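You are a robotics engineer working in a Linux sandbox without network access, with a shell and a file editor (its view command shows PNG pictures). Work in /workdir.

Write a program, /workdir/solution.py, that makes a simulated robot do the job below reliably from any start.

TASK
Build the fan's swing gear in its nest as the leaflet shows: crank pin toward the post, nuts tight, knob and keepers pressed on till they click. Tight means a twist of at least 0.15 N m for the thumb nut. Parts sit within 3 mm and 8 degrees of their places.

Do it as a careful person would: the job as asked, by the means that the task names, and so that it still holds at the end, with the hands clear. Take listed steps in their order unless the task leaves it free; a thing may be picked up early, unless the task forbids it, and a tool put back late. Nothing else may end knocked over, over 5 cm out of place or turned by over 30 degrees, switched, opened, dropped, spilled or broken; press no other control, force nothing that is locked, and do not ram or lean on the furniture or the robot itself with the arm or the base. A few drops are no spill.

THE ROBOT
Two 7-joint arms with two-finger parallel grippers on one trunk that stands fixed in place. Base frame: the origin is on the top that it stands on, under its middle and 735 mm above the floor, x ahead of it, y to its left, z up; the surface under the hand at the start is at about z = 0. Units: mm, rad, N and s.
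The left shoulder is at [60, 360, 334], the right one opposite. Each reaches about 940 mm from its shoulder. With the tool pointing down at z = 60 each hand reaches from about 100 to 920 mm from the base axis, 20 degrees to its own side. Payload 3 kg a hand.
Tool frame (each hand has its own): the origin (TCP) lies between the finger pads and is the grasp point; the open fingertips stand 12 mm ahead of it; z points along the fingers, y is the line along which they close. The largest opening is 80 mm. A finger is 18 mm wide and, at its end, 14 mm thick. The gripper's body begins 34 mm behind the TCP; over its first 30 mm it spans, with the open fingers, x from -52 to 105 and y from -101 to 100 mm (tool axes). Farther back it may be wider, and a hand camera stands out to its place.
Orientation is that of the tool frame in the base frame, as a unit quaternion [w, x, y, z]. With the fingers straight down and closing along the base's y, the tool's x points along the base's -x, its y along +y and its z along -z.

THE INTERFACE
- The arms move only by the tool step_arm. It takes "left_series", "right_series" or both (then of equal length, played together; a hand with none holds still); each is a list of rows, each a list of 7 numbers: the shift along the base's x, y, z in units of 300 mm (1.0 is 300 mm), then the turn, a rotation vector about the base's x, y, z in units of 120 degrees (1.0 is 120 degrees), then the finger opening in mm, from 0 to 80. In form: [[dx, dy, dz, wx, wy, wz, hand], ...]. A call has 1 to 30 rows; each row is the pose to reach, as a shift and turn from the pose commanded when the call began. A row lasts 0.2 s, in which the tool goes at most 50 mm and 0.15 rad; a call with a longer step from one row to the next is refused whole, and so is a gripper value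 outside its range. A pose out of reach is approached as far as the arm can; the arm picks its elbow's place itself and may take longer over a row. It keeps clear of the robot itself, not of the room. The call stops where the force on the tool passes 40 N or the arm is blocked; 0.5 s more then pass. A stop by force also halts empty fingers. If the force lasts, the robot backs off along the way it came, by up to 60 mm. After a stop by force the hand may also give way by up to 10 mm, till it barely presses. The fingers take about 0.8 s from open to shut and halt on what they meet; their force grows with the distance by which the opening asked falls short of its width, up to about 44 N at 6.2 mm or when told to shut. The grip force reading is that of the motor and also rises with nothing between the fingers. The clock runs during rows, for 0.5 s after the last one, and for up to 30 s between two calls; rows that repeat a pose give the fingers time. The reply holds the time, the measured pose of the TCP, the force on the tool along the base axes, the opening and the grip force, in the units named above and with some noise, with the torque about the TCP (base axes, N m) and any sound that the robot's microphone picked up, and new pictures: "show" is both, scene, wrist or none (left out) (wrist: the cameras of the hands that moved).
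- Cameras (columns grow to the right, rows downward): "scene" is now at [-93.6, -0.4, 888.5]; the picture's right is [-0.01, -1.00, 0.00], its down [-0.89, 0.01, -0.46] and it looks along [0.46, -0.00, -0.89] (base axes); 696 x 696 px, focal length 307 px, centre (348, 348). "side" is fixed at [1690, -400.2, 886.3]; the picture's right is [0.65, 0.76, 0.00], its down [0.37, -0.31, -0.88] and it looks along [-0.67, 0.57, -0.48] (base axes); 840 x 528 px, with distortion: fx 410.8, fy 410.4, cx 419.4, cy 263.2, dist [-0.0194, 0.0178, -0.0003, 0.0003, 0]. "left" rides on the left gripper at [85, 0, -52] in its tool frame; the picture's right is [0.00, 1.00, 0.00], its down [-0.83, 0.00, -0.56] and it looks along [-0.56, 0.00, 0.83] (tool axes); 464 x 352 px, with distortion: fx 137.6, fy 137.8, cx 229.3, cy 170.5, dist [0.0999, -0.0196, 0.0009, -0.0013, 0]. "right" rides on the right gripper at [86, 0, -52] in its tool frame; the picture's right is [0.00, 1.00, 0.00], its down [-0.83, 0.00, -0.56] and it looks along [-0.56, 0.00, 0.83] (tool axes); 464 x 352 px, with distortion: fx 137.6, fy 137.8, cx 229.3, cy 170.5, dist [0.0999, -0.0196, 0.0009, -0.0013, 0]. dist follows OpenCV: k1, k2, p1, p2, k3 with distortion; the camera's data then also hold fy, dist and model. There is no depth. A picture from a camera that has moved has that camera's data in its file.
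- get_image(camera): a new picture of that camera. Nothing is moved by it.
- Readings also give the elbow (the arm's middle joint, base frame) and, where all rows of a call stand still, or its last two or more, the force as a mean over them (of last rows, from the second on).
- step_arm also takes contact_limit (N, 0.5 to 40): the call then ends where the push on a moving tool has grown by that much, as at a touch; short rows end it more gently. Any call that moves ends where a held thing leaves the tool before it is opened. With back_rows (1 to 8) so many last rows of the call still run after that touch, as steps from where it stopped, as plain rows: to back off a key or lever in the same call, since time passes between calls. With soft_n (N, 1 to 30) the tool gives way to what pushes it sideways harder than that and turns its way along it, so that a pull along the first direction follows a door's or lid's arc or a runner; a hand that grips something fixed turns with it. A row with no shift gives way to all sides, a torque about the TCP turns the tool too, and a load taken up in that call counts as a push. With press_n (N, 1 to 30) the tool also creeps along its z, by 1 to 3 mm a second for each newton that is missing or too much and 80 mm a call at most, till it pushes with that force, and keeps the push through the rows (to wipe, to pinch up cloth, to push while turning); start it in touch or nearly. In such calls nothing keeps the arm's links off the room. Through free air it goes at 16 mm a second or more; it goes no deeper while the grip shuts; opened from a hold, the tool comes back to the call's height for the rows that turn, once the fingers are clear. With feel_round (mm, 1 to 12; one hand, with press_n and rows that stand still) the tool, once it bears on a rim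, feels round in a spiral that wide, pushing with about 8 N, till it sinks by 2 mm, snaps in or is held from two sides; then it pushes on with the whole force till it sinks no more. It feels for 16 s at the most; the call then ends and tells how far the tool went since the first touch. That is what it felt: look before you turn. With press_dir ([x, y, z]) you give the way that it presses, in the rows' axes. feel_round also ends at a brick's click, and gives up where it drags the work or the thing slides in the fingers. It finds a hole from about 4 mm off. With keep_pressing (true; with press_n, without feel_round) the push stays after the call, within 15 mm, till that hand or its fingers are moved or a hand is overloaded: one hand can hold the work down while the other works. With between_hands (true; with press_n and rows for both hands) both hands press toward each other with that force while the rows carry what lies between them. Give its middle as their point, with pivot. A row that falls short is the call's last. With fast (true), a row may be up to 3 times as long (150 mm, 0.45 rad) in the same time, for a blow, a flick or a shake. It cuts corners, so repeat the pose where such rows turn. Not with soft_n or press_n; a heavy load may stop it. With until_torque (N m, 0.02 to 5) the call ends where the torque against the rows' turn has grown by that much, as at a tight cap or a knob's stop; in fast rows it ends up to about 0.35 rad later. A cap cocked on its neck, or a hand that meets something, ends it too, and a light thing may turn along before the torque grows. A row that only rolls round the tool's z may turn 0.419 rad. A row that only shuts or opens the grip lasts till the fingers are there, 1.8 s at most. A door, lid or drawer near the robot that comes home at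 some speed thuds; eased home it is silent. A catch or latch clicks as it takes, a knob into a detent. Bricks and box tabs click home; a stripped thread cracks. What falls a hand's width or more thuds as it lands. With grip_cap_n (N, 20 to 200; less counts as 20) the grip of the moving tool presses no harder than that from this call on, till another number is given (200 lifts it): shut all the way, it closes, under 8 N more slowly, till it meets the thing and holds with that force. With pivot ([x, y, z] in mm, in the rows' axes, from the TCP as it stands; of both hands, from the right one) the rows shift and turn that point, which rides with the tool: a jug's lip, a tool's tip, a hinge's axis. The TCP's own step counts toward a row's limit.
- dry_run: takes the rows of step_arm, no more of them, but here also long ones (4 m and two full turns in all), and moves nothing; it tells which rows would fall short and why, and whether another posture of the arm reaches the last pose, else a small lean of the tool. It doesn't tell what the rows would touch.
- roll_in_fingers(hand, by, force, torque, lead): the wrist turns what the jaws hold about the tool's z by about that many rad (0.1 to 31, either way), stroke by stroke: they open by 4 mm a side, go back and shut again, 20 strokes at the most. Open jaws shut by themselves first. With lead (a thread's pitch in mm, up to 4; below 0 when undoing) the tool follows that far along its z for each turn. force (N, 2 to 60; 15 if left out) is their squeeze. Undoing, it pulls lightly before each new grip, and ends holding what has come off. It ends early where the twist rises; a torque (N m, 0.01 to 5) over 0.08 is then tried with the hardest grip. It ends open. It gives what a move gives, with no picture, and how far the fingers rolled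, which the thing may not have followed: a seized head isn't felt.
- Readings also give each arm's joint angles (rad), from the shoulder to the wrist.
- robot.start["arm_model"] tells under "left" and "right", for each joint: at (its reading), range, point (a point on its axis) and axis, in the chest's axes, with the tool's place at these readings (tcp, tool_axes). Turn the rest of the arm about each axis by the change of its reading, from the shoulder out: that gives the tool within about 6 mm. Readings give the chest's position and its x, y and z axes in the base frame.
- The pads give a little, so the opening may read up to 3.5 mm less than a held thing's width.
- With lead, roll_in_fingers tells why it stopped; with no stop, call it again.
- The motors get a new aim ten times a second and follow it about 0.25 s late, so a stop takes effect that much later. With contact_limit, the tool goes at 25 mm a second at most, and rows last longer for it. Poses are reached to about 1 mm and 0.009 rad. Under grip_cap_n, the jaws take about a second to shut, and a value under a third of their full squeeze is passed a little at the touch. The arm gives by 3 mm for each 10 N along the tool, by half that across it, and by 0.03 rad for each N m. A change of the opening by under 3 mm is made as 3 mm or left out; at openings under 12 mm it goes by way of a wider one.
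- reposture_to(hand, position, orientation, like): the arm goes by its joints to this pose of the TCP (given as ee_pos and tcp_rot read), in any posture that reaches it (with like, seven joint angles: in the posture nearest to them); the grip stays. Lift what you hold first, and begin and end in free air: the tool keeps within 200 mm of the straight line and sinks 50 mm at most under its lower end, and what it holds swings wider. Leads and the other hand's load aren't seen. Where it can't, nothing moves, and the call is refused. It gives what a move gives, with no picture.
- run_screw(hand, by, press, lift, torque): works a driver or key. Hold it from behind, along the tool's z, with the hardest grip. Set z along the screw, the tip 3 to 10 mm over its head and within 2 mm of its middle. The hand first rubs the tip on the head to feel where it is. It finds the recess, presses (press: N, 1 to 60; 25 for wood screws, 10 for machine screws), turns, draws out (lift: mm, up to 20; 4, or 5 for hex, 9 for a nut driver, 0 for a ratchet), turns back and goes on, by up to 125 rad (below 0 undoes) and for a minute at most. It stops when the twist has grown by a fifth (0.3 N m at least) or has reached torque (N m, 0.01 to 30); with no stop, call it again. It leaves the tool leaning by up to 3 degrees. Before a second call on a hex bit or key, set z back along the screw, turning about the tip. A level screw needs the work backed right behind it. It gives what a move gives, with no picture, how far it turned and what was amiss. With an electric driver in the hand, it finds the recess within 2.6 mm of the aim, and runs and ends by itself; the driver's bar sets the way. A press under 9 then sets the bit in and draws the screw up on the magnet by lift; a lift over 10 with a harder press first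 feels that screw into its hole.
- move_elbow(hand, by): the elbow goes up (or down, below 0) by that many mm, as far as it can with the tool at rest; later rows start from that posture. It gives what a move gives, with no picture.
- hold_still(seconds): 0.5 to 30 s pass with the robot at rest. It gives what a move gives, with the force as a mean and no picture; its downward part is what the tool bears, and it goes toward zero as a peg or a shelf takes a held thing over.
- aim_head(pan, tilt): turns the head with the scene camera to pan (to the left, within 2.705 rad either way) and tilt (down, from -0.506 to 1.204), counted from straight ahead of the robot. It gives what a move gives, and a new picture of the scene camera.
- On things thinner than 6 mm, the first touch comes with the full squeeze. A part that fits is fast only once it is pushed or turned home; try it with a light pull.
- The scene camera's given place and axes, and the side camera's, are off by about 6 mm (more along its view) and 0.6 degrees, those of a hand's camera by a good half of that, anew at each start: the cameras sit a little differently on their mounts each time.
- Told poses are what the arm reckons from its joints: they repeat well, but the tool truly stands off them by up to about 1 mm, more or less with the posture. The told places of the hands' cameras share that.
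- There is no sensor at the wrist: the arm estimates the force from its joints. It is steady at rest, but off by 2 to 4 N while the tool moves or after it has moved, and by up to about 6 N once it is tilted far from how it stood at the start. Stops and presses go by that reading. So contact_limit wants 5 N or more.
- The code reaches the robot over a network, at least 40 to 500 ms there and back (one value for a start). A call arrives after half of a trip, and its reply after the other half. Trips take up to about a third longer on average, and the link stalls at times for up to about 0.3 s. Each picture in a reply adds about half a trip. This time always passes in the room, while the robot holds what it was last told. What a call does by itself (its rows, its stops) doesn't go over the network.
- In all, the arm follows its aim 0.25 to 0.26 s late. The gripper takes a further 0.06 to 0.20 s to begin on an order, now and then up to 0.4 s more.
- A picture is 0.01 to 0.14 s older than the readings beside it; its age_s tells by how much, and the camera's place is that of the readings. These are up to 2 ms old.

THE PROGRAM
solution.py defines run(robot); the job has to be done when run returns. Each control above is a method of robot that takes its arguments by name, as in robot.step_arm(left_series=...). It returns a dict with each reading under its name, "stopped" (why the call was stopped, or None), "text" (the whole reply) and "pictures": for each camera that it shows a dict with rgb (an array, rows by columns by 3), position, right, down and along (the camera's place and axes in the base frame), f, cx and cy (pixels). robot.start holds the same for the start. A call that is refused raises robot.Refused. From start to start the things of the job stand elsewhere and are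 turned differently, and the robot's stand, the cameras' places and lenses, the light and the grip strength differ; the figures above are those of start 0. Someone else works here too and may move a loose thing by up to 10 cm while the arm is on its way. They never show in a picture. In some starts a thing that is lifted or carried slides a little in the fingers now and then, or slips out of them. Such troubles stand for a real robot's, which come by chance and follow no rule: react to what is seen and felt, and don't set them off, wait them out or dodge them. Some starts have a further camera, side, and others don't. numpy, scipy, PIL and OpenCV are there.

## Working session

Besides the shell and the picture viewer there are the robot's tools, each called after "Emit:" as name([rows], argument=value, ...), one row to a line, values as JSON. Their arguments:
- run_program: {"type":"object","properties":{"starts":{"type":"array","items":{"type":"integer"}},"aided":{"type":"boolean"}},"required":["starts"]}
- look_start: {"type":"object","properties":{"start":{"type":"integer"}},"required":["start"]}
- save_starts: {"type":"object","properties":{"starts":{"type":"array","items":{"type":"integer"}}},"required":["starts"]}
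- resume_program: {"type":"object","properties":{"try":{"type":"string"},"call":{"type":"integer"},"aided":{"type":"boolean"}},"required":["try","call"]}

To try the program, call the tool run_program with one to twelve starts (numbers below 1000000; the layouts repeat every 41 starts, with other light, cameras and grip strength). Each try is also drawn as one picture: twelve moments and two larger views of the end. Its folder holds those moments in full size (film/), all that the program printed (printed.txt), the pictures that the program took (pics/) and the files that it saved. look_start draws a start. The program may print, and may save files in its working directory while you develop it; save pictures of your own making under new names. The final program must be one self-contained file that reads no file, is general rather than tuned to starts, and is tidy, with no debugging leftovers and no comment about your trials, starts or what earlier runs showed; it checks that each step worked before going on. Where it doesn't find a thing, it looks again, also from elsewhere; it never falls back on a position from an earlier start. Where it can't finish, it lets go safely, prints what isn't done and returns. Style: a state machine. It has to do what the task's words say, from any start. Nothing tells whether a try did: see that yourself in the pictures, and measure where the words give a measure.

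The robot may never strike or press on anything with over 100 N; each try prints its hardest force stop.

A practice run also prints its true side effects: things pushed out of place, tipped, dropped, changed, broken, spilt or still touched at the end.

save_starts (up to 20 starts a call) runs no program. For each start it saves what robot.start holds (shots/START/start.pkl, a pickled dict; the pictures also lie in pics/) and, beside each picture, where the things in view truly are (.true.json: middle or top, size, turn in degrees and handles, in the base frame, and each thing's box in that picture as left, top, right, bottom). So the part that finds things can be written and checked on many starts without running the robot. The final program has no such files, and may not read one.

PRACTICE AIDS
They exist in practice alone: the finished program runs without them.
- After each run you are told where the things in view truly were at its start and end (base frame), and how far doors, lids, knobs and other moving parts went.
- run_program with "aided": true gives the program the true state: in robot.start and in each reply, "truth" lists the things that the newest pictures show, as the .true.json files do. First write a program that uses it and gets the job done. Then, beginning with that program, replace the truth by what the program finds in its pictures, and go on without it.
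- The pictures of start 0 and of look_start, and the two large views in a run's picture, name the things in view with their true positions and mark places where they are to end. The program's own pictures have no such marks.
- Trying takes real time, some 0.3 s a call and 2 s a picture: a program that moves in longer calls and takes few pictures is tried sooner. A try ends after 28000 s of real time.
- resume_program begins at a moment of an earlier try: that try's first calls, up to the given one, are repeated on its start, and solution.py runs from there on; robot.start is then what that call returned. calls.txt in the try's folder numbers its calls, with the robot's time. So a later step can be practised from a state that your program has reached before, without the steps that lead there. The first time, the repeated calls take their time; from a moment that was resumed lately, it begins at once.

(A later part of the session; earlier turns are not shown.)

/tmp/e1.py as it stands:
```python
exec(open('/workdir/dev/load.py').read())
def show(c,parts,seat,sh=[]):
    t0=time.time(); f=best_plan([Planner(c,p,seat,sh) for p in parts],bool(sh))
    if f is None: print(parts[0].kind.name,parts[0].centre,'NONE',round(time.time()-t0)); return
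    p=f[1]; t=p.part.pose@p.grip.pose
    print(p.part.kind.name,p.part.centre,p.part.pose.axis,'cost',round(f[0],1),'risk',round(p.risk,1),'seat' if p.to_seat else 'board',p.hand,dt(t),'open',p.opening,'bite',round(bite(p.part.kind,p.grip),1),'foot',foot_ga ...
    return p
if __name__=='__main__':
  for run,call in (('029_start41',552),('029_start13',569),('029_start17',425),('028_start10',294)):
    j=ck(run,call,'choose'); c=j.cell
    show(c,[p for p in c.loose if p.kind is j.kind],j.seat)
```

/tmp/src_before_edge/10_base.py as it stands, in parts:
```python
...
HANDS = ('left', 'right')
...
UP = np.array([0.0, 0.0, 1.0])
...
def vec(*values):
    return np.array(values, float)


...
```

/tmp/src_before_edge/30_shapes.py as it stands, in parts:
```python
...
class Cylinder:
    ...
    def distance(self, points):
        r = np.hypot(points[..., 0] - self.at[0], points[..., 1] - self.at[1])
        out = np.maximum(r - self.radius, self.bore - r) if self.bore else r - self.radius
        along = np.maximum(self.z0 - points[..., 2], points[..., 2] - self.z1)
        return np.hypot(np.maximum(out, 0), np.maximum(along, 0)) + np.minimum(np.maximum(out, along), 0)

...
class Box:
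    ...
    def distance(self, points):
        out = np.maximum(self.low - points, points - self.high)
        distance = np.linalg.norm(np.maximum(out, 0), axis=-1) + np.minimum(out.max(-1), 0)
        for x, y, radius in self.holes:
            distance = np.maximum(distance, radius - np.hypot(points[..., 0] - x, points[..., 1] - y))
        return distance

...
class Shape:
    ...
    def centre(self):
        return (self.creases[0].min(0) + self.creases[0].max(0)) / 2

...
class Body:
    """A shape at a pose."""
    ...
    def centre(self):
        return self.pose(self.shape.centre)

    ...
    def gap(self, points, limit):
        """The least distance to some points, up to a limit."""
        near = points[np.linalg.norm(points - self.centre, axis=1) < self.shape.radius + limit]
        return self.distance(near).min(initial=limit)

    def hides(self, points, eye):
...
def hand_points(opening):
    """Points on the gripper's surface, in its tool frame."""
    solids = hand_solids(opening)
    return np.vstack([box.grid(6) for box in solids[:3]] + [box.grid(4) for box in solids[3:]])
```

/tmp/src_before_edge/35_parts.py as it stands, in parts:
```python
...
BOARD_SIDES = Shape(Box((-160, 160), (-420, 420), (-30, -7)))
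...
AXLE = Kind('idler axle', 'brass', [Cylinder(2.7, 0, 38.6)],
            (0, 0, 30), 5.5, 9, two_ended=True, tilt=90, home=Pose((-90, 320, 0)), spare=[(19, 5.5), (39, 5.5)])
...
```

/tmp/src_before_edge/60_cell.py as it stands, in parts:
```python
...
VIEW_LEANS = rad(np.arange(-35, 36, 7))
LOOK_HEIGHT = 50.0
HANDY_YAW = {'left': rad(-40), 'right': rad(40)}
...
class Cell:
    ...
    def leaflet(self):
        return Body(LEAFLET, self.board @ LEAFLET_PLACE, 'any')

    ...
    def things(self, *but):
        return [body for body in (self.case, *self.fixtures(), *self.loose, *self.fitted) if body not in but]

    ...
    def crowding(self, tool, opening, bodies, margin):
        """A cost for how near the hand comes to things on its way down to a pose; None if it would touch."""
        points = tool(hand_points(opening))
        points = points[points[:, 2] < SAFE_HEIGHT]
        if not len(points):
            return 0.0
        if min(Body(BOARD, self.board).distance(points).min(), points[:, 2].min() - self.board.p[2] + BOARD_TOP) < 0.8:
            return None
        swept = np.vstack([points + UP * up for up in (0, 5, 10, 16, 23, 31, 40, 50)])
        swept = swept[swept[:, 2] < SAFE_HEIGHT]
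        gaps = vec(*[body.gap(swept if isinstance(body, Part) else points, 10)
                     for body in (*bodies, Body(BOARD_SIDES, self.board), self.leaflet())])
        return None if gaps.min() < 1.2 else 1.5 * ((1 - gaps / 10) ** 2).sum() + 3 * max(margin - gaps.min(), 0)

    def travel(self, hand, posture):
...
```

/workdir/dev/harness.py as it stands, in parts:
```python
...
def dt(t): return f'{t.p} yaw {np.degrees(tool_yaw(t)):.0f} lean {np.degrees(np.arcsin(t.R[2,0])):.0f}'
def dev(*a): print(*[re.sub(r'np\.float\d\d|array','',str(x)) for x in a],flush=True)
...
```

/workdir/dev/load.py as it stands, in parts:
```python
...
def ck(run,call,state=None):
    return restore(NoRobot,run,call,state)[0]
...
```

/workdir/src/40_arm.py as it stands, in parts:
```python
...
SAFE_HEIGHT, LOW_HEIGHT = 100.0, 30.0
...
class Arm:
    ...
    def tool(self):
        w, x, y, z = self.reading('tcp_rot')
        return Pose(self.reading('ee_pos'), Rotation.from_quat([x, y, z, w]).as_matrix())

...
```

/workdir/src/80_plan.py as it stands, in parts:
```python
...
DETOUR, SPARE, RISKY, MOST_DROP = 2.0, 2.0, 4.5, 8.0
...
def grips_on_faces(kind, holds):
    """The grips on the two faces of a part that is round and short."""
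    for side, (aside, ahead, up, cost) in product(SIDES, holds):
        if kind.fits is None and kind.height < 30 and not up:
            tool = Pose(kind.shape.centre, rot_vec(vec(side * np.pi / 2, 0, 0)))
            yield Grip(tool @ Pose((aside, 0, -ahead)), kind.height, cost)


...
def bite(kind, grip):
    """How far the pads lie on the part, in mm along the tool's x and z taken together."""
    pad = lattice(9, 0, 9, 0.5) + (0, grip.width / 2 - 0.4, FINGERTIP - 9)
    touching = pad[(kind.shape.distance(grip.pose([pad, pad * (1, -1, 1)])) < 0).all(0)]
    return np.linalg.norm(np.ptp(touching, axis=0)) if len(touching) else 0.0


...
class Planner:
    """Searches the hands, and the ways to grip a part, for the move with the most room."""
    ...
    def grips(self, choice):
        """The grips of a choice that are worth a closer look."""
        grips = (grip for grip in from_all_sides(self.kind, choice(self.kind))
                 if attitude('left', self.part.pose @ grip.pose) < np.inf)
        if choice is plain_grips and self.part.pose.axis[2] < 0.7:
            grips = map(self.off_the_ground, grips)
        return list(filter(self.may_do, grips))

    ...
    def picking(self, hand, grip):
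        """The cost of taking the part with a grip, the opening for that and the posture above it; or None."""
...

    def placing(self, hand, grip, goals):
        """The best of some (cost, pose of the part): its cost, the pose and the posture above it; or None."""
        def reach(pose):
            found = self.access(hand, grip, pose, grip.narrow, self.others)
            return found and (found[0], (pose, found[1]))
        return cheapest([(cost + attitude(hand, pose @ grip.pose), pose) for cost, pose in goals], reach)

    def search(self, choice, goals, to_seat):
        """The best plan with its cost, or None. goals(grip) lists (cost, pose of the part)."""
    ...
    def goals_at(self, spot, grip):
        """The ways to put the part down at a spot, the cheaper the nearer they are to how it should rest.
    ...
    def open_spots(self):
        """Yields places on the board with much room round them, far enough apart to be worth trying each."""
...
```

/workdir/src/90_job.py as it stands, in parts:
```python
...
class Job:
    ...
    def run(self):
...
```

View /workdir/runs/032_start97/film.png

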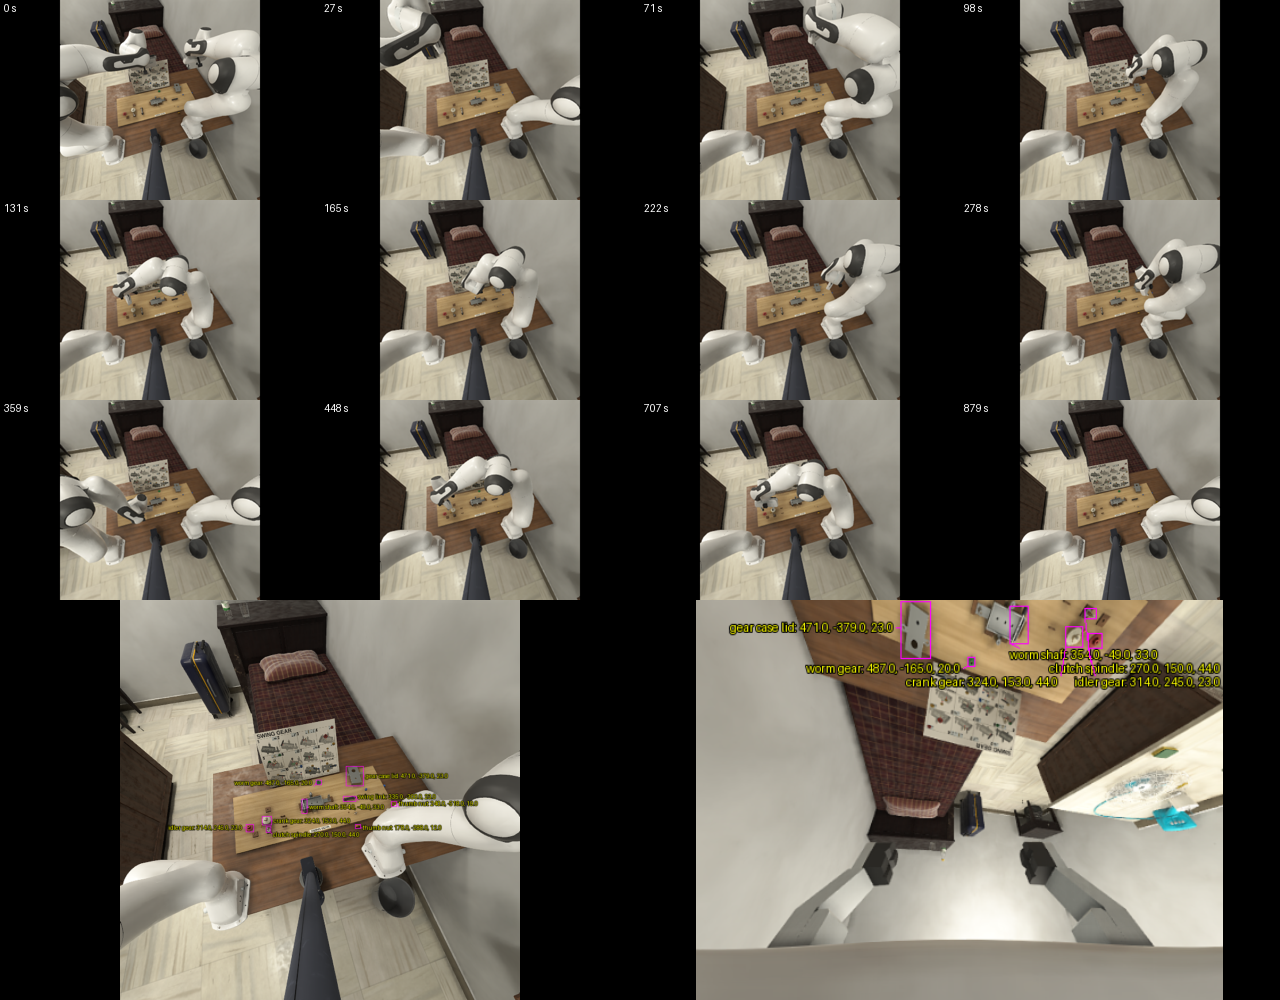

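```bash
cd /workdir && cat > /tmp/sl.py <<'E'
import glob,re
for f in sorted(glob.glob('/workdir/runs/0[23]*_start*/dev.txt')):
    L=open(f).read().split('\n'); plan=None
    for i,l in enumerate(L):
        if l.startswith('  plan'): plan=l
        if l.startswith('['): st=l
        if 'TROUBLE' in l and ('held thing' in l or 'do not hold' in l):
            kind=re.search(r'step \d+ (.*):',st)[1]
            fit=next((x for x in L[i:i+80] if x.startswith('  fit '+kind)),'')
            print(f.split('/')[3],kind,st.split(':')[-1],'left' if 'held thing' in l else 'nohold',re.search(r'\[[^]]*\] yaw \S+ lean \S+',plan)[0] if plan else None,'->',re.sub(r'\s+',' ',fit[6+len(kind):])[:52])
E
python3 /tmp/sl.py
cat > /tmp/p1.py <<'E'
__name__='x'; exec(open('/tmp/e1.py').read())
import cProfile,pstats,resource
print('rss',resource.getrusage(0).ru_maxrss/1e3)
j=ck('032_start97',192,'choose'); c=j.cell
print('rss',resource.getrusage(0).ru_maxrss/1e3)
cProfile.run("show(c,[p for p in c.loose if p.kind is j.kind],j.seat)",'/tmp/prof')
pstats.Stats('/tmp/prof').sort_stats('cumtime').print_stats(22)
print('rss',resource.getrusage(0).ru_maxrss/1e3)
E
python3 /tmp/p1.py | cut -c1-150
```

```text
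024_start15 keeper  carry left [ 367.42 -530.12   20.39] yaw 90 lean -30 ->  [ 418.53 -354.28 17.74] [0. 0. 1.] 0 [1.98 0.83 0.6
026_start13 idler axle  carry left [270.84 370.32  48.12] yaw 40 lean 0 ->  [277. 232.7 15.06] [ 0.05 -1. 0. ] 43 [2.83 0.78 0.
026_start13 idler axle  grip nohold [270.27 250.87  37.61] yaw -78 lean -10 ->  [276.92 232.9 14.91] [ 0.04 -1. 0.03] 88 [2.38 0.68
026_start2 worm shaft  carry left [258.91 218.83  34.19] yaw -0 lean -0 ->  [295.2 219.56 25.02] [ 1. -0. 0.] 0 [1.55 0.71 0.54
027_start2 idler axle  grip nohold [308.89 139.98  28.61] yaw 41 lean -0 ->  [302.48 130.74 14.68] [0.76 0.65 0. ] -49 [3.19 0.8
027_start2 clutch spindle  grip nohold [299.95 289.66  33.03] yaw -143 lean -5 ->  [290.81 283.51 17.77] [ 0.76 0.65 -0.1 ] -104 [1.37
027_start2 clutch spindle  grip nohold [300.5  289.08  33.03] yaw -141 lean -5 ->  [288.48 286.76 17.3 ] [ 0.77 0.63 -0.1 ] -177 [1.38
027_start2 clutch spindle  grip nohold [298.32 292.05  33.03] yaw -143 lean -5 ->  [289.54 285.23 17.28] [ 0.73 0.68 -0.1 ] -101 [1.38
027_start2 clutch spindle  grip nohold [298.98 291.2   33.03] yaw -139 lean -5 ->  [288.18 286.43 17.17] [ 0.7 0.71 -0.1 ] -170 [1.38 
027_start2 clutch spindle  grip nohold [297.37 292.79  33.03] yaw -137 lean -5 ->  [288.37 286.48 16.85] [ 0.62 0.78 -0.1 ] -164 [1.38
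027_start2 clutch spindle  grip nohold [296.84 293.77  33.03] yaw -131 lean -5 ->  [288.69 286.31 16.26] [ 0.56 0.82 -0.1 ] -160 [1.26
027_start2 clutch spindle  grip nohold [296.62 294.18  33.03] yaw -126 lean -5 ->  [286.97 287.4 16.47] [ 0.51 0.85 -0.1 ] -157 [1.37 
027_start2 clutch spindle  grip nohold [292.53 293.31  34.7 ] yaw -123 lean 23 -> 
027_start3 idler axle  grip nohold [304.46 223.9   28.93] yaw -143 lean 0 ->  [307.05 238.28 14.67] [0.79 0.61 0. ] 128 [3.37 0.7
027_start5 idler axle  grip nohold [207.69 303.78  29.86] yaw 141 lean -7 ->  [223.72 308.38 14.5 ] [-0.78 0.62 0. ] -129 [2.87 0
027_start5 clutch spindle  insert nohold [374.92 198.35  31.86] yaw 4 lean -30 ->  [482. 132.58 37.81] [-0. -0. -1.] 180 [ 0.16 -0.07 
029_start13 worm shaft  carry left [259.28 218.77  34.28] yaw -0 lean -0 ->  [248.76 227.06 27.2 ] [ 0.98 -0.01 0.21] 6 [1.25 0.
029_start17 thumb nut  carry left [ 190.9  -394.82   19.96] yaw -8 lean 44 ->  [ 176.18 -393.59 9. ] [ 0. -0. -1.] -18 [1.61 0.81 
029_start41 idler axle  carry left [270.98 370.73  48.06] yaw 120 lean 0 ->  [359.69 216.07 14.75] [ 0.72 -0.7 0. ] -134 [3.19 0
029_start42 crank gear  carry left [360.78 212.15  61.24] yaw 115 lean 0 ->  [360.62 212.94 43.07] [0. 0. 1.] -39 [1.37 0.8 0.73
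029_start42 thumb nut  carry left [ 238.25 -245.89   26.74] yaw -110 lean 0 ->  [ 237.91 -244.12 18.32] [0. 0. 1.] 1 [1.74 0.88 0.8
029_start46 thumb nut  carry left [ 278.88 -276.91   26.73] yaw -40 lean 0 ->  [ 280.74 -238.44 15.36] [0. 0. 1.] 72 [1.61 0.86 0.
029_start52 pull knob  carry left [ 205.16 -323.15   30.28] yaw -180 lean -22 ->  [ 299.92 -243.09 22.63] [-0.64 -0.76 0. ] -130 [1.8
032_start82 pull knob  grip nohold [ 213.34 -381.72   26.83] yaw -160 lean -15 ->  [ 205. -392.66 9.05] [0. 0. 1.] 0 [2.1 0.86 0.95] [
032_start95 thumb nut  carry left [ 201.77 -146.86   27.09] yaw -36 lean 0 ->  [ 200.71 -147.03 19.39] [0. 0. 1.] 3 [1.48 0.9 0.67
032_start95 thumb nut  carry left [ 200.71 -147.03   27.09] yaw -67 lean 0 ->  [432.19 -18.17 19.07] [ 0. -0. -1.] -180 [1.64 0.87
032_start97 idler axle  carry left [270.79 220.99  47.93] yaw 60 lean 0 ->  [317.21 180.32 12.83] [-0.94 0.34 0. ] -110 [1.83 0
rss 88.032
rss 88.032
idler axle [317.21 180.32  14.63] NONE 132
Mon Dec 28 17:43:49 2026    /tmp/prof

         61727827 function calls (60927028 primitive calls) in 131.716 seconds

   Ordered by: cumulative time
   List reduced from 335 to 22 due to restriction <22>

   ncalls  tottime  percall  cumtime  percall filename:lineno(function)
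        1    0.000    0.000  131.716  131.716 {built-in method builtins.exec}
        1    0.000    0.000  131.715  131.715 <string>:1(<module>)
        1    0.000    0.000  131.715  131.715 <string>:2(show)
        1    0.000    0.000  131.715  131.715 /workdir/src/80_plan.py:245(best_plan)
        5    0.000    0.000  131.715   26.343 /workdir/src/10_base.py:114(best_of)
 797122/6    0.257    0.000  131.715   21.952 {built-in method builtins.min}
       11    0.097    0.009  131.600   11.964 /workdir/src/80_plan.py:155(search)
        4    0.000    0.000  125.115   31.279 /workdir/src/80_plan.py:253(<genexpr>)
        2    0.000    0.000  125.115   62.558 /workdir/src/80_plan.py:232(to_open_board)
        6    0.076    0.013  125.115   20.853 /workdir/src/80_plan.py:234(<genexpr>)
  3679/11    0.050    0.000   89.366    8.124 /workdir/src/10_base.py:119(cheapest)
     5876    0.021    0.000   89.351    0.015 /workdir/src/80_plan.py:167(complete)
    18780    0.055    0.000   87.717    0.005 /workdir/src/80_plan.py:121(access)
        7    0.002    0.000   81.763   11.680 /workdir/src/80_plan.py:185(to_seat)
    18780    3.370    0.000   77.078    0.004 /workdir/src/60_cell.py:62(crowding)
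        6    0.001    0.000   75.196   12.533 /workdir/src/80_plan.py:217(open_spots)
        6    0.000    0.000   75.180   12.530 /workdir/src/80_plan.py:210(can_be_fitted_from)
   199716   11.879    0.000   68.438    0.000 /workdir/src/30_shapes.py:157(gap)
     3312    0.015    0.000   48.918    0.015 /workdir/src/80_plan.py:137(picking)
     6152    0.018    0.000   47.654    0.008 /workdir/src/80_plan.py:139(reach)
  1806141   42.105    0.000   42.105    0.000 {method 'reduce' of 'numpy.ufunc' objects}
      356    0.002    0.000   40.411    0.114 /workdir/src/80_plan.py:163(placing)


rss 139.72
```

```bash
cd /workdir && sed -n 60,240p src/50_vision.py; grep -A12 "11 pull knob: choose" runs/032_start82/dev.txt | cut -c1-200 | head -60
```

```text
    def project(self, points):
        return self.pixels(self.camera.inv()(points))

    def cast(self, pixels, height):
        """The points at a height that the pixels look at."""
        data, camera = self.data, self.camera
        matrix = np.array([[data['f'], 0, data['cx']], [0, data.get('fy', data['f']), data['cy']], [0, 0, 1]])
        flat = cv2.undistortPoints(np.reshape(pixels, (-1, 1, 2)).astype(float), matrix, vec(*data['dist']))[:, 0]
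        rays = np.c_[flat, np.ones(len(flat))] @ camera.R.T
        return camera.p + rays * (height - camera.p[2]) / np.minimum(rays[:, 2:], -0.02)

    def sample(self, pixels, image=None):
        image = self.rgb if image is None else image
        flat = pixels.reshape(-1, pixels.shape[-2], 2).astype(np.float32)
        values = cv2.remap(image, flat, None, cv2.INTER_CUBIC, borderMode=cv2.BORDER_REPLICATE)
        return values.reshape(pixels.shape[:-1] + image.shape[2:])

    def brightness(self, points):
        return np.median(self.sample(self.project(points)))

    @cached_property
    def usable(self):
        """The pixels that show neither the gripper nor the picture's rim."""
        mask = np.zeros(self.rgb.shape[:2], np.uint8)
        for box in hand_solids(self.opening)[3:]:
            hull = cv2.convexHull(self.project(self.tool(box.grid(8))).round().astype(np.int32))
            cv2.fillConvexPoly(mask, hull, 1)
        mask[int(self.project(self.tool((20, 0, -34)))[1]) - 4:] = 1
        mask[[0, -1]] = mask[:, [0, -1]] = 1
        return cv2.dilate(mask, np.ones((5, 5), np.uint8)) == 0

    def indices(self, pixels):
        rows, columns = self.rgb.shape[:2]
        whole = np.clip(pixels, 0, (columns - 1, rows - 1)).round().astype(int)
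        return whole[..., 1], whole[..., 0]

    def shows(self, pixels):
        return self.usable[self.indices(pixels)]

    @cached_property
    def chroma(self):
        logs = np.log(cv2.GaussianBlur(self.rgb, (0, 0), 0.6) + 4)
        return logs[..., ::2] - logs[..., 1:2]

    def tint(self, colour):
        return TINTS[colour](*np.moveaxis(self.chroma - self.lens.board_chroma, -1, 0)).astype(np.float32)

    def silhouette(self, *bodies, holes=True):
        """The pixels that some bodies cover."""
        mask = np.zeros(self.rgb.shape[:2], np.uint8)
        for body in bodies:
            to_camera = self.camera.inv() @ body.pose
            for solid in body.shape.solids:
                loops = [to_camera(loop) for loop in (solid.hull, *(peepholes(solid, to_camera.inv().p) if holes else ()))]
                loops = [self.pixels(loop[loop[:, 2] > 2]) for loop in loops]
                cv2.fillPoly(mask, [cv2.convexHull(np.int32(8 * loop)) for loop in loops if len(loop)], 1, shift=3)
        return mask

    def shadow_of(self, bodies):
        """The pixels in which large bodies hide the table."""
        rows, columns = self.rgb.shape[:2]
        ground = self.cast(np.mgrid[2:rows:4, 2:columns:4][::-1].transpose(1, 2, 0), 0.0)
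        hidden = np.any([body.hides(ground, self.camera.p) for body in bodies], 0)
        return cv2.resize(np.uint8(hidden).reshape(-1, (columns + 1) // 4), (columns, rows), interpolation=cv2.INTER_NEAREST)

    def visible_edges(self, body, others=()):
        """Points and tangents, in the body's frame, of the edges that this picture shows of it."""
        eye = self.camera.p
        points, tangents = body.shape.edges(body.pose.inv()(eye))
        world = body.pose(points)
        keep = self.shows(self.project(world))
        for blocker in (body, *others):
            keep[keep] = ~blocker.hides(world[keep], eye)
        return points[keep], tangents[keep]

    @cached_property
    def edge_maps(self):
        """For eight directions, how clearly an edge runs that way at or next to each pixel."""
        smooth = cv2.GaussianBlur(self.rgb, (0, 0), 0.6)
        du, dv = (cv2.Sobel(smooth, cv2.CV_32F, *order, ksize=1) for order in ((1, 0), (0, 1)))
        across = [contrast(dv * np.cos(a) - du * np.sin(a)) for a in np.arange(8) * np.pi / 8]
        maps = [np.clip((across[i] - across[(i + 4) % 8] - 3) / 12, 0, 1).astype(np.float32) for i in range(8)]
        return np.array([(cv2.GaussianBlur(m, (0, 0), 0.8) - 0.3) * self.usable for m in maps])

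    def edge_scores(self, points, tangents, shifts):
        """How well model edges, given in the base frame, meet the picture's edges for each shift."""
        scores = []
        for some in np.array_split(shifts, len(shifts) * len(points) // 300000 + 1):
            pixels = self.project(points + some[:, None])
            along = self.project(points + 0.5 * tangents + some[:, None]) - pixels
            direction = np.round(np.arctan2(along[..., 1], along[..., 0]) * 8 / np.pi).astype(int) % 8
            scores.append(self.edge_maps[(direction, *self.indices(pixels))].sum(1))
        return np.concatenate(scores)

    def edge_match(self, body, shifts, others=(), every=1):
        points, tangents = self.visible_edges(body, others)
        return self.edge_scores(body.pose(points[::every]), tangents[::every] @ body.pose.R.T, shifts)

    def find_edges(self, pixels, normals, reach):
        """How far along its normal each pixel is from an edge, and how distinct that edge is."""
        steps = np.arange(-reach - 1.5, reach + 1.6, 0.5)
        line = pixels[:, None] + steps[:, None] * normals[:, None]
        sideways = normals[:, None, ::-1] * (1, -1)
        profile = np.mean([self.sample(line + s * sideways) for s in (-1, 0, 1)], 0)
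        strength = contrast(profile[:, 2:] - profile[:, :-2])
        left, middle, right = strength[:, :-2], strength[:, 1:-1], strength[:, 2:]
        steps = steps[2:-2]
        score = np.where((middle >= left) & (middle > right), middle, 0) * np.exp(-0.7 * (steps / reach) ** 2)
        rows, best = np.arange(len(pixels)), score.argmax(1)
        left, middle, right = left[rows, best], middle[rows, best], right[rows, best]
        offset = steps[best] + 0.25 * np.clip((left - right) / np.minimum(left + right - 2 * middle, -1e-6), -1, 1)
        return offset, np.where(score[rows, best] > 0, np.clip((middle - 4) / 10, 0, 1), 0)


def contrast(slope):
    """The size of a colour difference, with changes of hue counted more than those of brightness."""
    hue = slope - slope.mean(-1, keepdims=True)
    return np.sqrt((slope ** 2).mean(-1) + 3 * (hue ** 2).mean(-1))


def lattice(x, y, z, step):
    """Shifts up to x, y and z either way."""
    axes = [np.arange(-(size // step), size // step + 1) * step for size in (x, y, z)]
    return np.stack(np.meshgrid(*axes), -1).reshape(-1, 3).astype(float)


def normals_of(pixels_of, points, tangents):
    along = unit(pixels_of(points + 0.2 * tangents) - pixels_of(points - 0.2 * tangents))
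    return along[:, ::-1] * (1, -1)


def fit_edges(views, spread, reaches=(5, 3.5, 2.5, 1.5, 1.5)):
    """Fits parameters, starting from zero, so that model edges lie on the pictures' edges.

    A view is (picture, points, tangents, place): place(x) is the model's pose in the camera's frame.
    spread is how far each parameter is expected to be off. Returns the parameters and the share of the
    model's edges that was found in the pictures.
    """
    spread = np.asarray(spread, float)
    free = np.flatnonzero(spread > 0)
    x, support = np.zeros(len(spread)), 0.0
    views = [view for view in views if len(view[1])]
    for reach in reaches if views else ():
        slopes, offsets, weights = [], [], []
        for picture, points, tangents, place in views:
            pose = place(x)
            pixels = picture.pixels(pose(points))
            normals = normals_of(lambda p: picture.pixels(pose(p)), points, tangents)
            offset, weight = picture.find_edges(pixels, normals, reach)
            moved = [picture.pixels(place(x + 1e-3 * spread * (np.arange(len(x)) == i))(points)) for i in free]
            slopes.append((((np.array(moved) - pixels) * normals).sum(-1) / 1e-3).T)
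            offsets.append(offset)
            weights.append(weight)
        slopes, offsets, weights = np.vstack(slopes), np.concatenate(offsets), np.concatenate(weights)
        step = np.zeros(len(free))
        for scale in (1.0, 0.6, 0.35, 0.35):
            trust = weights / (1 + ((offsets - slopes @ step) / (scale * reach)) ** 2) ** 2
            step = np.linalg.solve(slopes.T @ (trust[:, None] * slopes) + np.eye(len(free)),
                                   slopes.T @ (trust * offsets) - x[free] / spread[free])
        x[free] += step * spread[free]
        support = float(np.mean(weights * (np.abs(offsets - slopes @ step) < 0.9)))
    return x, support


def fit_body(body, pictures, spread, others=(), axes=np.eye(3), reaches=(4, 3, 2, 1.5, 1.5)):
    """The pose at which a body best meets the pictures' edges, and the share of its edges found there.

    spread gives how far it may be shifted along, and turned about, the given axes.
    """
    def moved(x):
        return body.pose.turned(rot_vec(axes @ x[3:]), body.centre).shifted(axes @ x[:3])

    views = [(picture, *picture.visible_edges(body, others), lambda x, to=picture.camera.inv(): to @ moved(x))
             for picture in pictures]
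    x, support = fit_edges(views, spread, reaches)
    return moved(x), support
[487] t=1278 cpu=181 pic=112 step 11 pull knob: choose
  plan 8.69 False risk 2.7 left [ 213.34 -381.72   26.83] yaw -160 lean -15 -> [ 402.58 -195.68   38.83] yaw -30 lean -15
[487] t=1278 cpu=192 pic=112 step 11 pull knob: approach
  near [-1.38 -0.5   0.12] [0. 0. 0.] 0.98 [ 203.45 -385.31    8.93] [(([ 204., -385.,    9.]), 158.0, 0)]
[492] t=1300 cpu=192 pic=113 step 11 pull knob: grip
  width 0.0 [1.2 2.4 5.6] [ 1.04 -0.48  3.05]
  TROUBLE 11 the fingers do not hold the pull knob
[494] t=1303 cpu=192 pic=113 step 11 pull knob: recover
[496] t=1306 cpu=192 pic=113 step 11 pull knob: survey
  sighting pull knob [ 207.07 -392.25   17.01] 0.67
  inspect pull knob [ 207.07 -392.25    5.01] 0.68
  inspect pull knob [ 207.07 -392.25   12.01] 0.62
    end 1 0.99 1.02
--
[511] t=1343 cpu=200 pic=117 step 11 pull knob: choose
  plan 6.65 True risk 1.7 left [ 208.92 -389.49   21.96] yaw 40 lean 45 -> [364.08  78.58  91.46] yaw -40 lean 45
[511] t=1343 cpu=202 pic=117 step 11 pull knob: approach
  near [-0.14 -0.31  0.19] [0. 0. 0.] 1.0 [ 204.98 -392.98    9.  ] [(([ 205., -393.,    9.]), 163.0, 0)]
[517] t=1364 cpu=203 pic=118 step 11 pull knob: grip
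  width 18.1 [-0.2  0.6 -0.3] [ 0.12 -0.3   0.65]
  in hand TRUE [(([-0.78,  0.42, -0.41]), (163.0, 0))]
[520] t=1367 cpu=203 pic=119 step 11 pull knob: carry
[524] t=1374 cpu=203 pic=119 step 11 pull knob: align
  in hand TRUE [(([-0.84,  0.17,  0.04]), (83.0, 0))]
  case [-0.19 -1.   -0.02] 0.76 error [  0.69  -1.44 -18.32] [ 0.24  0.07 -0.03]
  in hand TRUE [(([-0.48,  0.43,  0.29]), (83.0, 0))]
  case [-1.13 -0.22 -0.15] 0.75 error [ -1.48   0.78 -12.39] [-0.25  0.1  -0.  ]
```

```bash
cd /workdir && python3 - <<'E'
def sub(f,a,b):
    s=open(f).read(); assert s.count(a)==1,(f,a,s.count(a)); open(f,'w').write(s.replace(a,b))
sub('src/30_shapes.py','''        near = points[np.linalg.norm(points - self.centre, axis=1) < self.shape.radius + limit]
        return self.distance(near).min(initial=limit)
''','''        for axis, middle in enumerate(self.centre):
            points = points[np.abs(points[:, axis] - middle) < self.shape.radius + limit]
        return self.distance(points).min(initial=limit) if len(points) else limit
''')
sub('src/60_cell.py','''        swept = np.vstack([points + UP * up for up in (0, 5, 10, 16, 23, 31, 40, 50)])
        swept = swept[swept[:, 2] < SAFE_HEIGHT]
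        gaps = vec(*[body.gap(swept if isinstance(body, Part) else points, 10)
                     for body in (*bodies, Body(BOARD_SIDES, self.board), self.leaflet())])
        return None if gaps.min() < 1.2 else 1.5 * ((1 - gaps / 10) ** 2).sum() + 3 * max(margin - gaps.min(), 0)
''','''        bodies = sorted(bodies, key=lambda body: np.linalg.norm(body.centre - tool.p))
        bodies += [Body(BOARD_SIDES, self.board), self.leaflet()]
        if any(body.gap(points[::3], 2) < LEAST_GAP for body in bodies[:5]):
            return None
        swept = np.vstack([points + UP * up for up in (0, 5, 10, 16, 23, 31, 40, 50)])
        swept = swept[swept[:, 2] < SAFE_HEIGHT]
        gaps = vec(*[body.gap(swept if isinstance(body, Part) else points, 10) for body in bodies])
        return None if gaps.min() < LEAST_GAP else 1.5 * ((1 - gaps / 10) ** 2).sum() + 3 * max(margin - gaps.min(), 0)
''')
sub('src/60_cell.py',"LOOK_HEIGHT = 50.0","LOOK_HEIGHT, LEAST_GAP = 50.0, 1.2")
f='src/80_plan.py'
sub(f,"kind.fits is None and kind.height < 30 and not up","kind.fits is None and kind.height < 70 and not up")
sub(f,'"""The grips on the two faces of a part that is round and short."""','"""The grips on the two ends of a round part."""')
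sub(f,'''    def placing(self, hand, grip, goals):''','''    def can_pick(self, choice):
        """Whether some grip of a choice takes the part with room to spare."""
        found = (self.picking(hand, grip) for grip, hand in product(self.grips(choice), HANDS))
        return any(pick and pick[0] < RISKY for pick in found)

    def placing(self, hand, grip, goals):''')
E
cat > /tmp/p1.py <<'E'
__name__='x'; exec(open('/tmp/e1.py').read())
import cProfile,pstats,resource
j=ck('032_start97',192,'choose'); c=j.cell
cProfile.run("show(c,[p for p in c.loose if p.kind is j.kind],j.seat)",'/tmp/prof')
pstats.Stats('/tmp/prof').sort_stats('cumtime').print_stats(32)
print('rss',resource.getrusage(0).ru_maxrss/1e3)
E
python3 /tmp/p1.py | cut -c1-150
```

```text
idler axle [317.21 180.32  14.63] NONE 69
Mon Dec 28 17:45:40 2026    /tmp/prof

         57427762 function calls (56618629 primitive calls) in 69.069 seconds

   Ordered by: cumulative time
   List reduced from 337 to 32 due to restriction <32>

   ncalls  tottime  percall  cumtime  percall filename:lineno(function)
        1    0.000    0.000   69.069   69.069 {built-in method builtins.exec}
        1    0.000    0.000   69.069   69.069 <string>:1(<module>)
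        1    0.000    0.000   69.069   69.069 <string>:2(show)
        1    0.000    0.000   69.068   69.068 /workdir/src/80_plan.py:250(best_plan)
        5    0.000    0.000   69.068   13.814 /workdir/src/10_base.py:114(best_of)
 805114/6    0.255    0.000   69.068   11.511 {built-in method builtins.min}
       11    0.085    0.008   68.954    6.269 /workdir/src/80_plan.py:160(search)
        4    0.000    0.000   66.119   16.530 /workdir/src/80_plan.py:258(<genexpr>)
        2    0.000    0.000   66.119   33.059 /workdir/src/80_plan.py:237(to_open_board)
        6    0.074    0.012   66.119   11.020 /workdir/src/80_plan.py:239(<genexpr>)
        7    0.003    0.000   40.452    5.779 /workdir/src/80_plan.py:190(to_seat)
        6    0.001    0.000   37.536    6.256 /workdir/src/80_plan.py:222(open_spots)
        6    0.000    0.000   37.521    6.253 /workdir/src/80_plan.py:215(can_be_fitted_from)
  3967/11    0.032    0.000   27.455    2.496 /workdir/src/10_base.py:119(cheapest)
     6452    0.014    0.000   27.443    0.004 /workdir/src/80_plan.py:172(complete)
        8    0.083    0.010   26.207    3.276 /workdir/src/80_plan.py:113(grips)
    19356    0.040    0.000   25.925    0.001 /workdir/src/80_plan.py:121(access)
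    91220    0.635    0.000   19.031    0.000 /workdir/src/80_plan.py:115(<genexpr>)
     3600    0.010    0.000   15.893    0.004 /workdir/src/80_plan.py:137(picking)
    19356    1.220    0.000   15.812    0.001 /workdir/src/60_cell.py:62(crowding)
     6728    0.009    0.000   14.705    0.002 /workdir/src/80_plan.py:139(reach)
  1350822    2.627    0.000   14.505    0.000 /workdir/src/80_plan.py:78(attitude)
     7132    0.014    0.000   14.241    0.002 /workdir/src/80_plan.py:164(least)
      356    0.002    0.000   11.534    0.032 /workdir/src/80_plan.py:168(placing)
      356    0.016    0.000   11.533    0.032 /workdir/src/80_plan.py:153(placing)
    12628    0.009    0.000   11.239    0.001 /workdir/src/80_plan.py:155(reach)
     1086    0.054    0.000    9.890    0.009 /workdir/src/40_arm.py:107(posture_for)
   575980    0.413    0.000    9.831    0.000 /workdir/src/80_plan.py:166(<genexpr>)
  1946215    3.463    0.000    9.716    0.000 /workdir/src/10_base.py:74(__matmul__)
    56741    0.152    0.000    9.677    0.000 /workdir/src/30_shapes.py:98(distance)
    45662    0.062    0.000    9.672    0.000 /workdir/src/30_shapes.py:148(distance)
  1353138    3.376    0.000    8.715    0.000 /workdir/src/10_base.py:110(angle_between)


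rss 140.044
```

```bash
cd /workdir && cat > /tmp/p2.py <<'E'
__name__='x'; exec(open('/tmp/e1.py').read())
j=ck('032_start97',192,'choose'); c=j.cell
part=[p for p in c.loose if p.kind is AXLE][0]
print([(p.kind.name,p.centre.round()) for p in c.loose if np.linalg.norm(p.centre-part.centre)<140])
pl=Planner(c,part,j.seat,[])
for ch in (plain_grips,edge_grips):
    t0=time.time(); G=pl.grips(ch); print(len(G),len([g for g in G if g.width>30]),pl.can_pick(ch),time.time()-t0)
    why=Counter()
    for g in G:
        t=part.pose@g.pose; pts=t(hand_points(g.narrow)); pts=pts[pts[:,2]<100]
        sw=np.vstack([pts+UP*u for u in (0,5,10,16,23,31,40,50)]); sw=sw[sw[:,2]<100]
        why[g.width>30,tuple(getattr(getattr(b,'kind',None),'name','fix') for b in pl.others+[part] if b.gap(sw if isinstance(b,Part) else pts,3)<1.2)]+=1
    print(why)
for p in c.loose:
    if p is not part and np.linalg.norm(p.centre-part.centre)<140:
        t0=time.time(); print(p.kind.name,Planner(c,part,j.seat,[],c.things(part,p)).can_pick(plain_grips),time.time()-t0)
E
python3 /tmp/p2.py | cut -c1-900
```

```text
[('clutch spindle', array([271., 151.,  43.])), ('crank gear', array([324., 153.,  44.])), ('idler gear', array([314., 245.,  23.])), ('idler axle', array([317., 180.,  15.]))]
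2667 108 True 5.424236297607422
Counter({(False, ('crank gear',)): 1162, (False, ('clutch spindle', 'crank gear')): 896, (False, ('fix', 'crank gear')): 152, (False, ('clutch spindle',)): 152, (False, ('fix', 'clutch spindle', 'crank gear')): 62, (False, ()): 61, (np.True_, ('crank gear',)): 52, (False, ('clutch spindle', 'crank gear', 'idler gear')): 38, (np.True_, ('clutch spindle', 'crank gear')): 38, (False, ('crank gear', 'idler gear')): 12, (np.True_, ('crank gear', 'idler gear')): 12, (False, ('fix', 'clutch spindle', 'crank gear', 'idler gear')): 11, (False, ('fix', 'fix', 'crank gear')): 9, (np.True_, ('fix', 'clutch spindle', 'crank gear')): 6, (False, ('fix', 'fix', 'clutch spindle', 'crank gear')): 3, (False, ('fix', 'fix', 'clutch spindle')): 1})
710 60 False 10.226499080657959
Counter({(False, ('clutch spindle', 'crank gear')): 308, (False, ('crank gear',)): 282, (np.True_, ('crank gear',)): 44, (False, ('fix', 'crank gear')): 22, (False, ('clutch spindle',)): 14, (False, ('fix', 'clutch spindle', 'crank gear')): 10, (np.True_, ('clutch spindle', 'crank gear')): 10, (False, ('fix', 'clutch spindle', 'crank gear', 'idler gear')): 8, (False, ('fix', 'fix', 'crank gear')): 6, (np.True_, ('crank gear', 'idler gear')): 4, (np.True_, ('fix', 'clutch spindle', 'crank gear')): 2})
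clutch spindle True 5.06704568862915
crank gear True 1.0138416290283203
idler gear True 2.466411590576172
```

```bash
cd /workdir && cat > /tmp/p2.py <<'E'
__name__='x'; exec(open('/tmp/e1.py').read())
j=ck('032_start97',192,'choose'); c=j.cell
part=[p for p in c.loose if p.kind is AXLE][0]
pl=Planner(c,part,j.seat,[])
spots=list(islice(pl.open_spots(),2)); print(spots)
n=0
for g in pl.grips(plain_grips):
  for h in HANDS:
    f=pl.picking(h,g)
    if f:
        t=part.pose@g.pose; n+=1
        if n%4==1: print(h,dt(t),'roll',t.R[2,1].round(2),'pick',round(f[0],1),'gcost',round(g.cost,1),'bite',round(bite(AXLE,g.twin),1),'goals',len(pl.goals_at(spots[0],g.twin)),bool(pl.placing(h,g.twin,pl.goals_at(spots[0],g.twin))))
print(n)
E
python3 /tmp/p2.py | cut -c1-200
```

```text
[array([440.76, 200.73,  11.93]), array([460.6 , 100.7 ,  11.93])]
left [302.57 193.31  34.43] yaw 160 lean 28 roll 0.34 pick 7.2 gcost inf bite 0.0 goals 180 True
left [307.28 196.01  34.28] yaw -20 lean 0 roll -0.5 pick 6.0 gcost inf bite 0.0 goals 168 True
left [301.35 193.11  32.77] yaw 160 lean -7 roll 0.34 pick 4.8 gcost inf bite 0.0 goals 168 True
left [305.57 191.55  32.71] yaw 160 lean -7 roll 0.34 pick 6.3 gcost inf bite 0.0 goals 168 True
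left [300.82 192.9   31.73] yaw 160 lean -0 roll 0.34 pick 1.6 gcost inf bite 0.0 goals 168 True
left [297.07 194.26  31.73] yaw 160 lean -0 roll 0.34 pick 1.4 gcost inf bite 0.0 goals 180 True
right [299.89 193.64  32.78] yaw 160 lean 7 roll 0.34 pick 0.6 gcost inf bite 0.0 goals 168 True
left [300.36 193.76  33.51] yaw 160 lean 14 roll 0.34 pick 2.4 gcost inf bite 0.0 goals 168 True
left [295.63 195.49  33.54] yaw 160 lean 14 roll 0.34 pick 1.7 gcost inf bite 0.0 goals 180 True
left [300.06 194.1   34.12] yaw 160 lean 21 roll 0.34 pick 2.4 gcost inf bite 0.0 goals 180 True
left [294.88 195.99  34.14] yaw 160 lean 21 roll 0.34 pick 1.7 gcost inf bite 0.0 goals 180 True
left [299.72 194.34  34.41] yaw 160 lean 28 roll 0.34 pick 3.8 gcost inf bite 0.0 goals 180 True
left [294.11 196.38  34.43] yaw 160 lean 28 roll 0.34 pick 3.5 gcost inf bite 0.0 goals 192 True
left [299.72 194.34  34.41] yaw -20 lean -28 roll -0.34 pick 3.8 gcost inf bite 0.0 goals 168 True
left [294.11 196.38  34.43] yaw -20 lean -28 roll -0.34 pick 3.5 gcost inf bite 0.0 goals 168 True
left [300.06 194.1   34.12] yaw -20 lean -21 roll -0.34 pick 2.4 gcost inf bite 0.0 goals 168 True
left [294.88 195.99  34.14] yaw -20 lean -21 roll -0.34 pick 1.7 gcost inf bite 0.0 goals 168 True
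left [300.36 193.76  33.51] yaw -20 lean -14 roll -0.34 pick 2.3 gcost inf bite 0.0 goals 168 True
left [295.63 195.49  33.54] yaw -20 lean -14 roll -0.34 pick 1.7 gcost inf bite 0.0 goals 168 True
left [300.56 193.4   32.77] yaw -20 lean -7 roll -0.34 pick 2.2 gcost inf bite 0.0 goals 168 True
left [296.32 194.91  32.71] yaw -20 lean -7 roll -0.34 pick 1.7 gcost inf bite 0.0 goals 156 True
left [302.58 197.71  34.28] yaw -20 lean 0 roll -0.5 pick 5.3 gcost inf bite 0.0 goals 168 True
left [302.58 197.71  34.28] yaw -20 lean 0 roll -0.5 pick 5.3 gcost inf bite 0.0 goals 168 True
left [302.58 197.71  34.28] yaw -20 lean 0 roll -0.5 pick 5.3 gcost inf bite 0.0 goals 168 True
right [298.82 199.08  34.28] yaw -20 lean 0 roll -0.5 pick 4.7 gcost inf bite 0.0 goals 168 True
right [301.35 193.11  32.77] yaw -20 lean 7 roll -0.34 pick 3.4 gcost inf bite 0.0 goals 156 True
right [305.57 191.55  32.71] yaw -20 lean 7 roll -0.34 pick 5.0 gcost inf bite 0.0 goals 168 True
105
```

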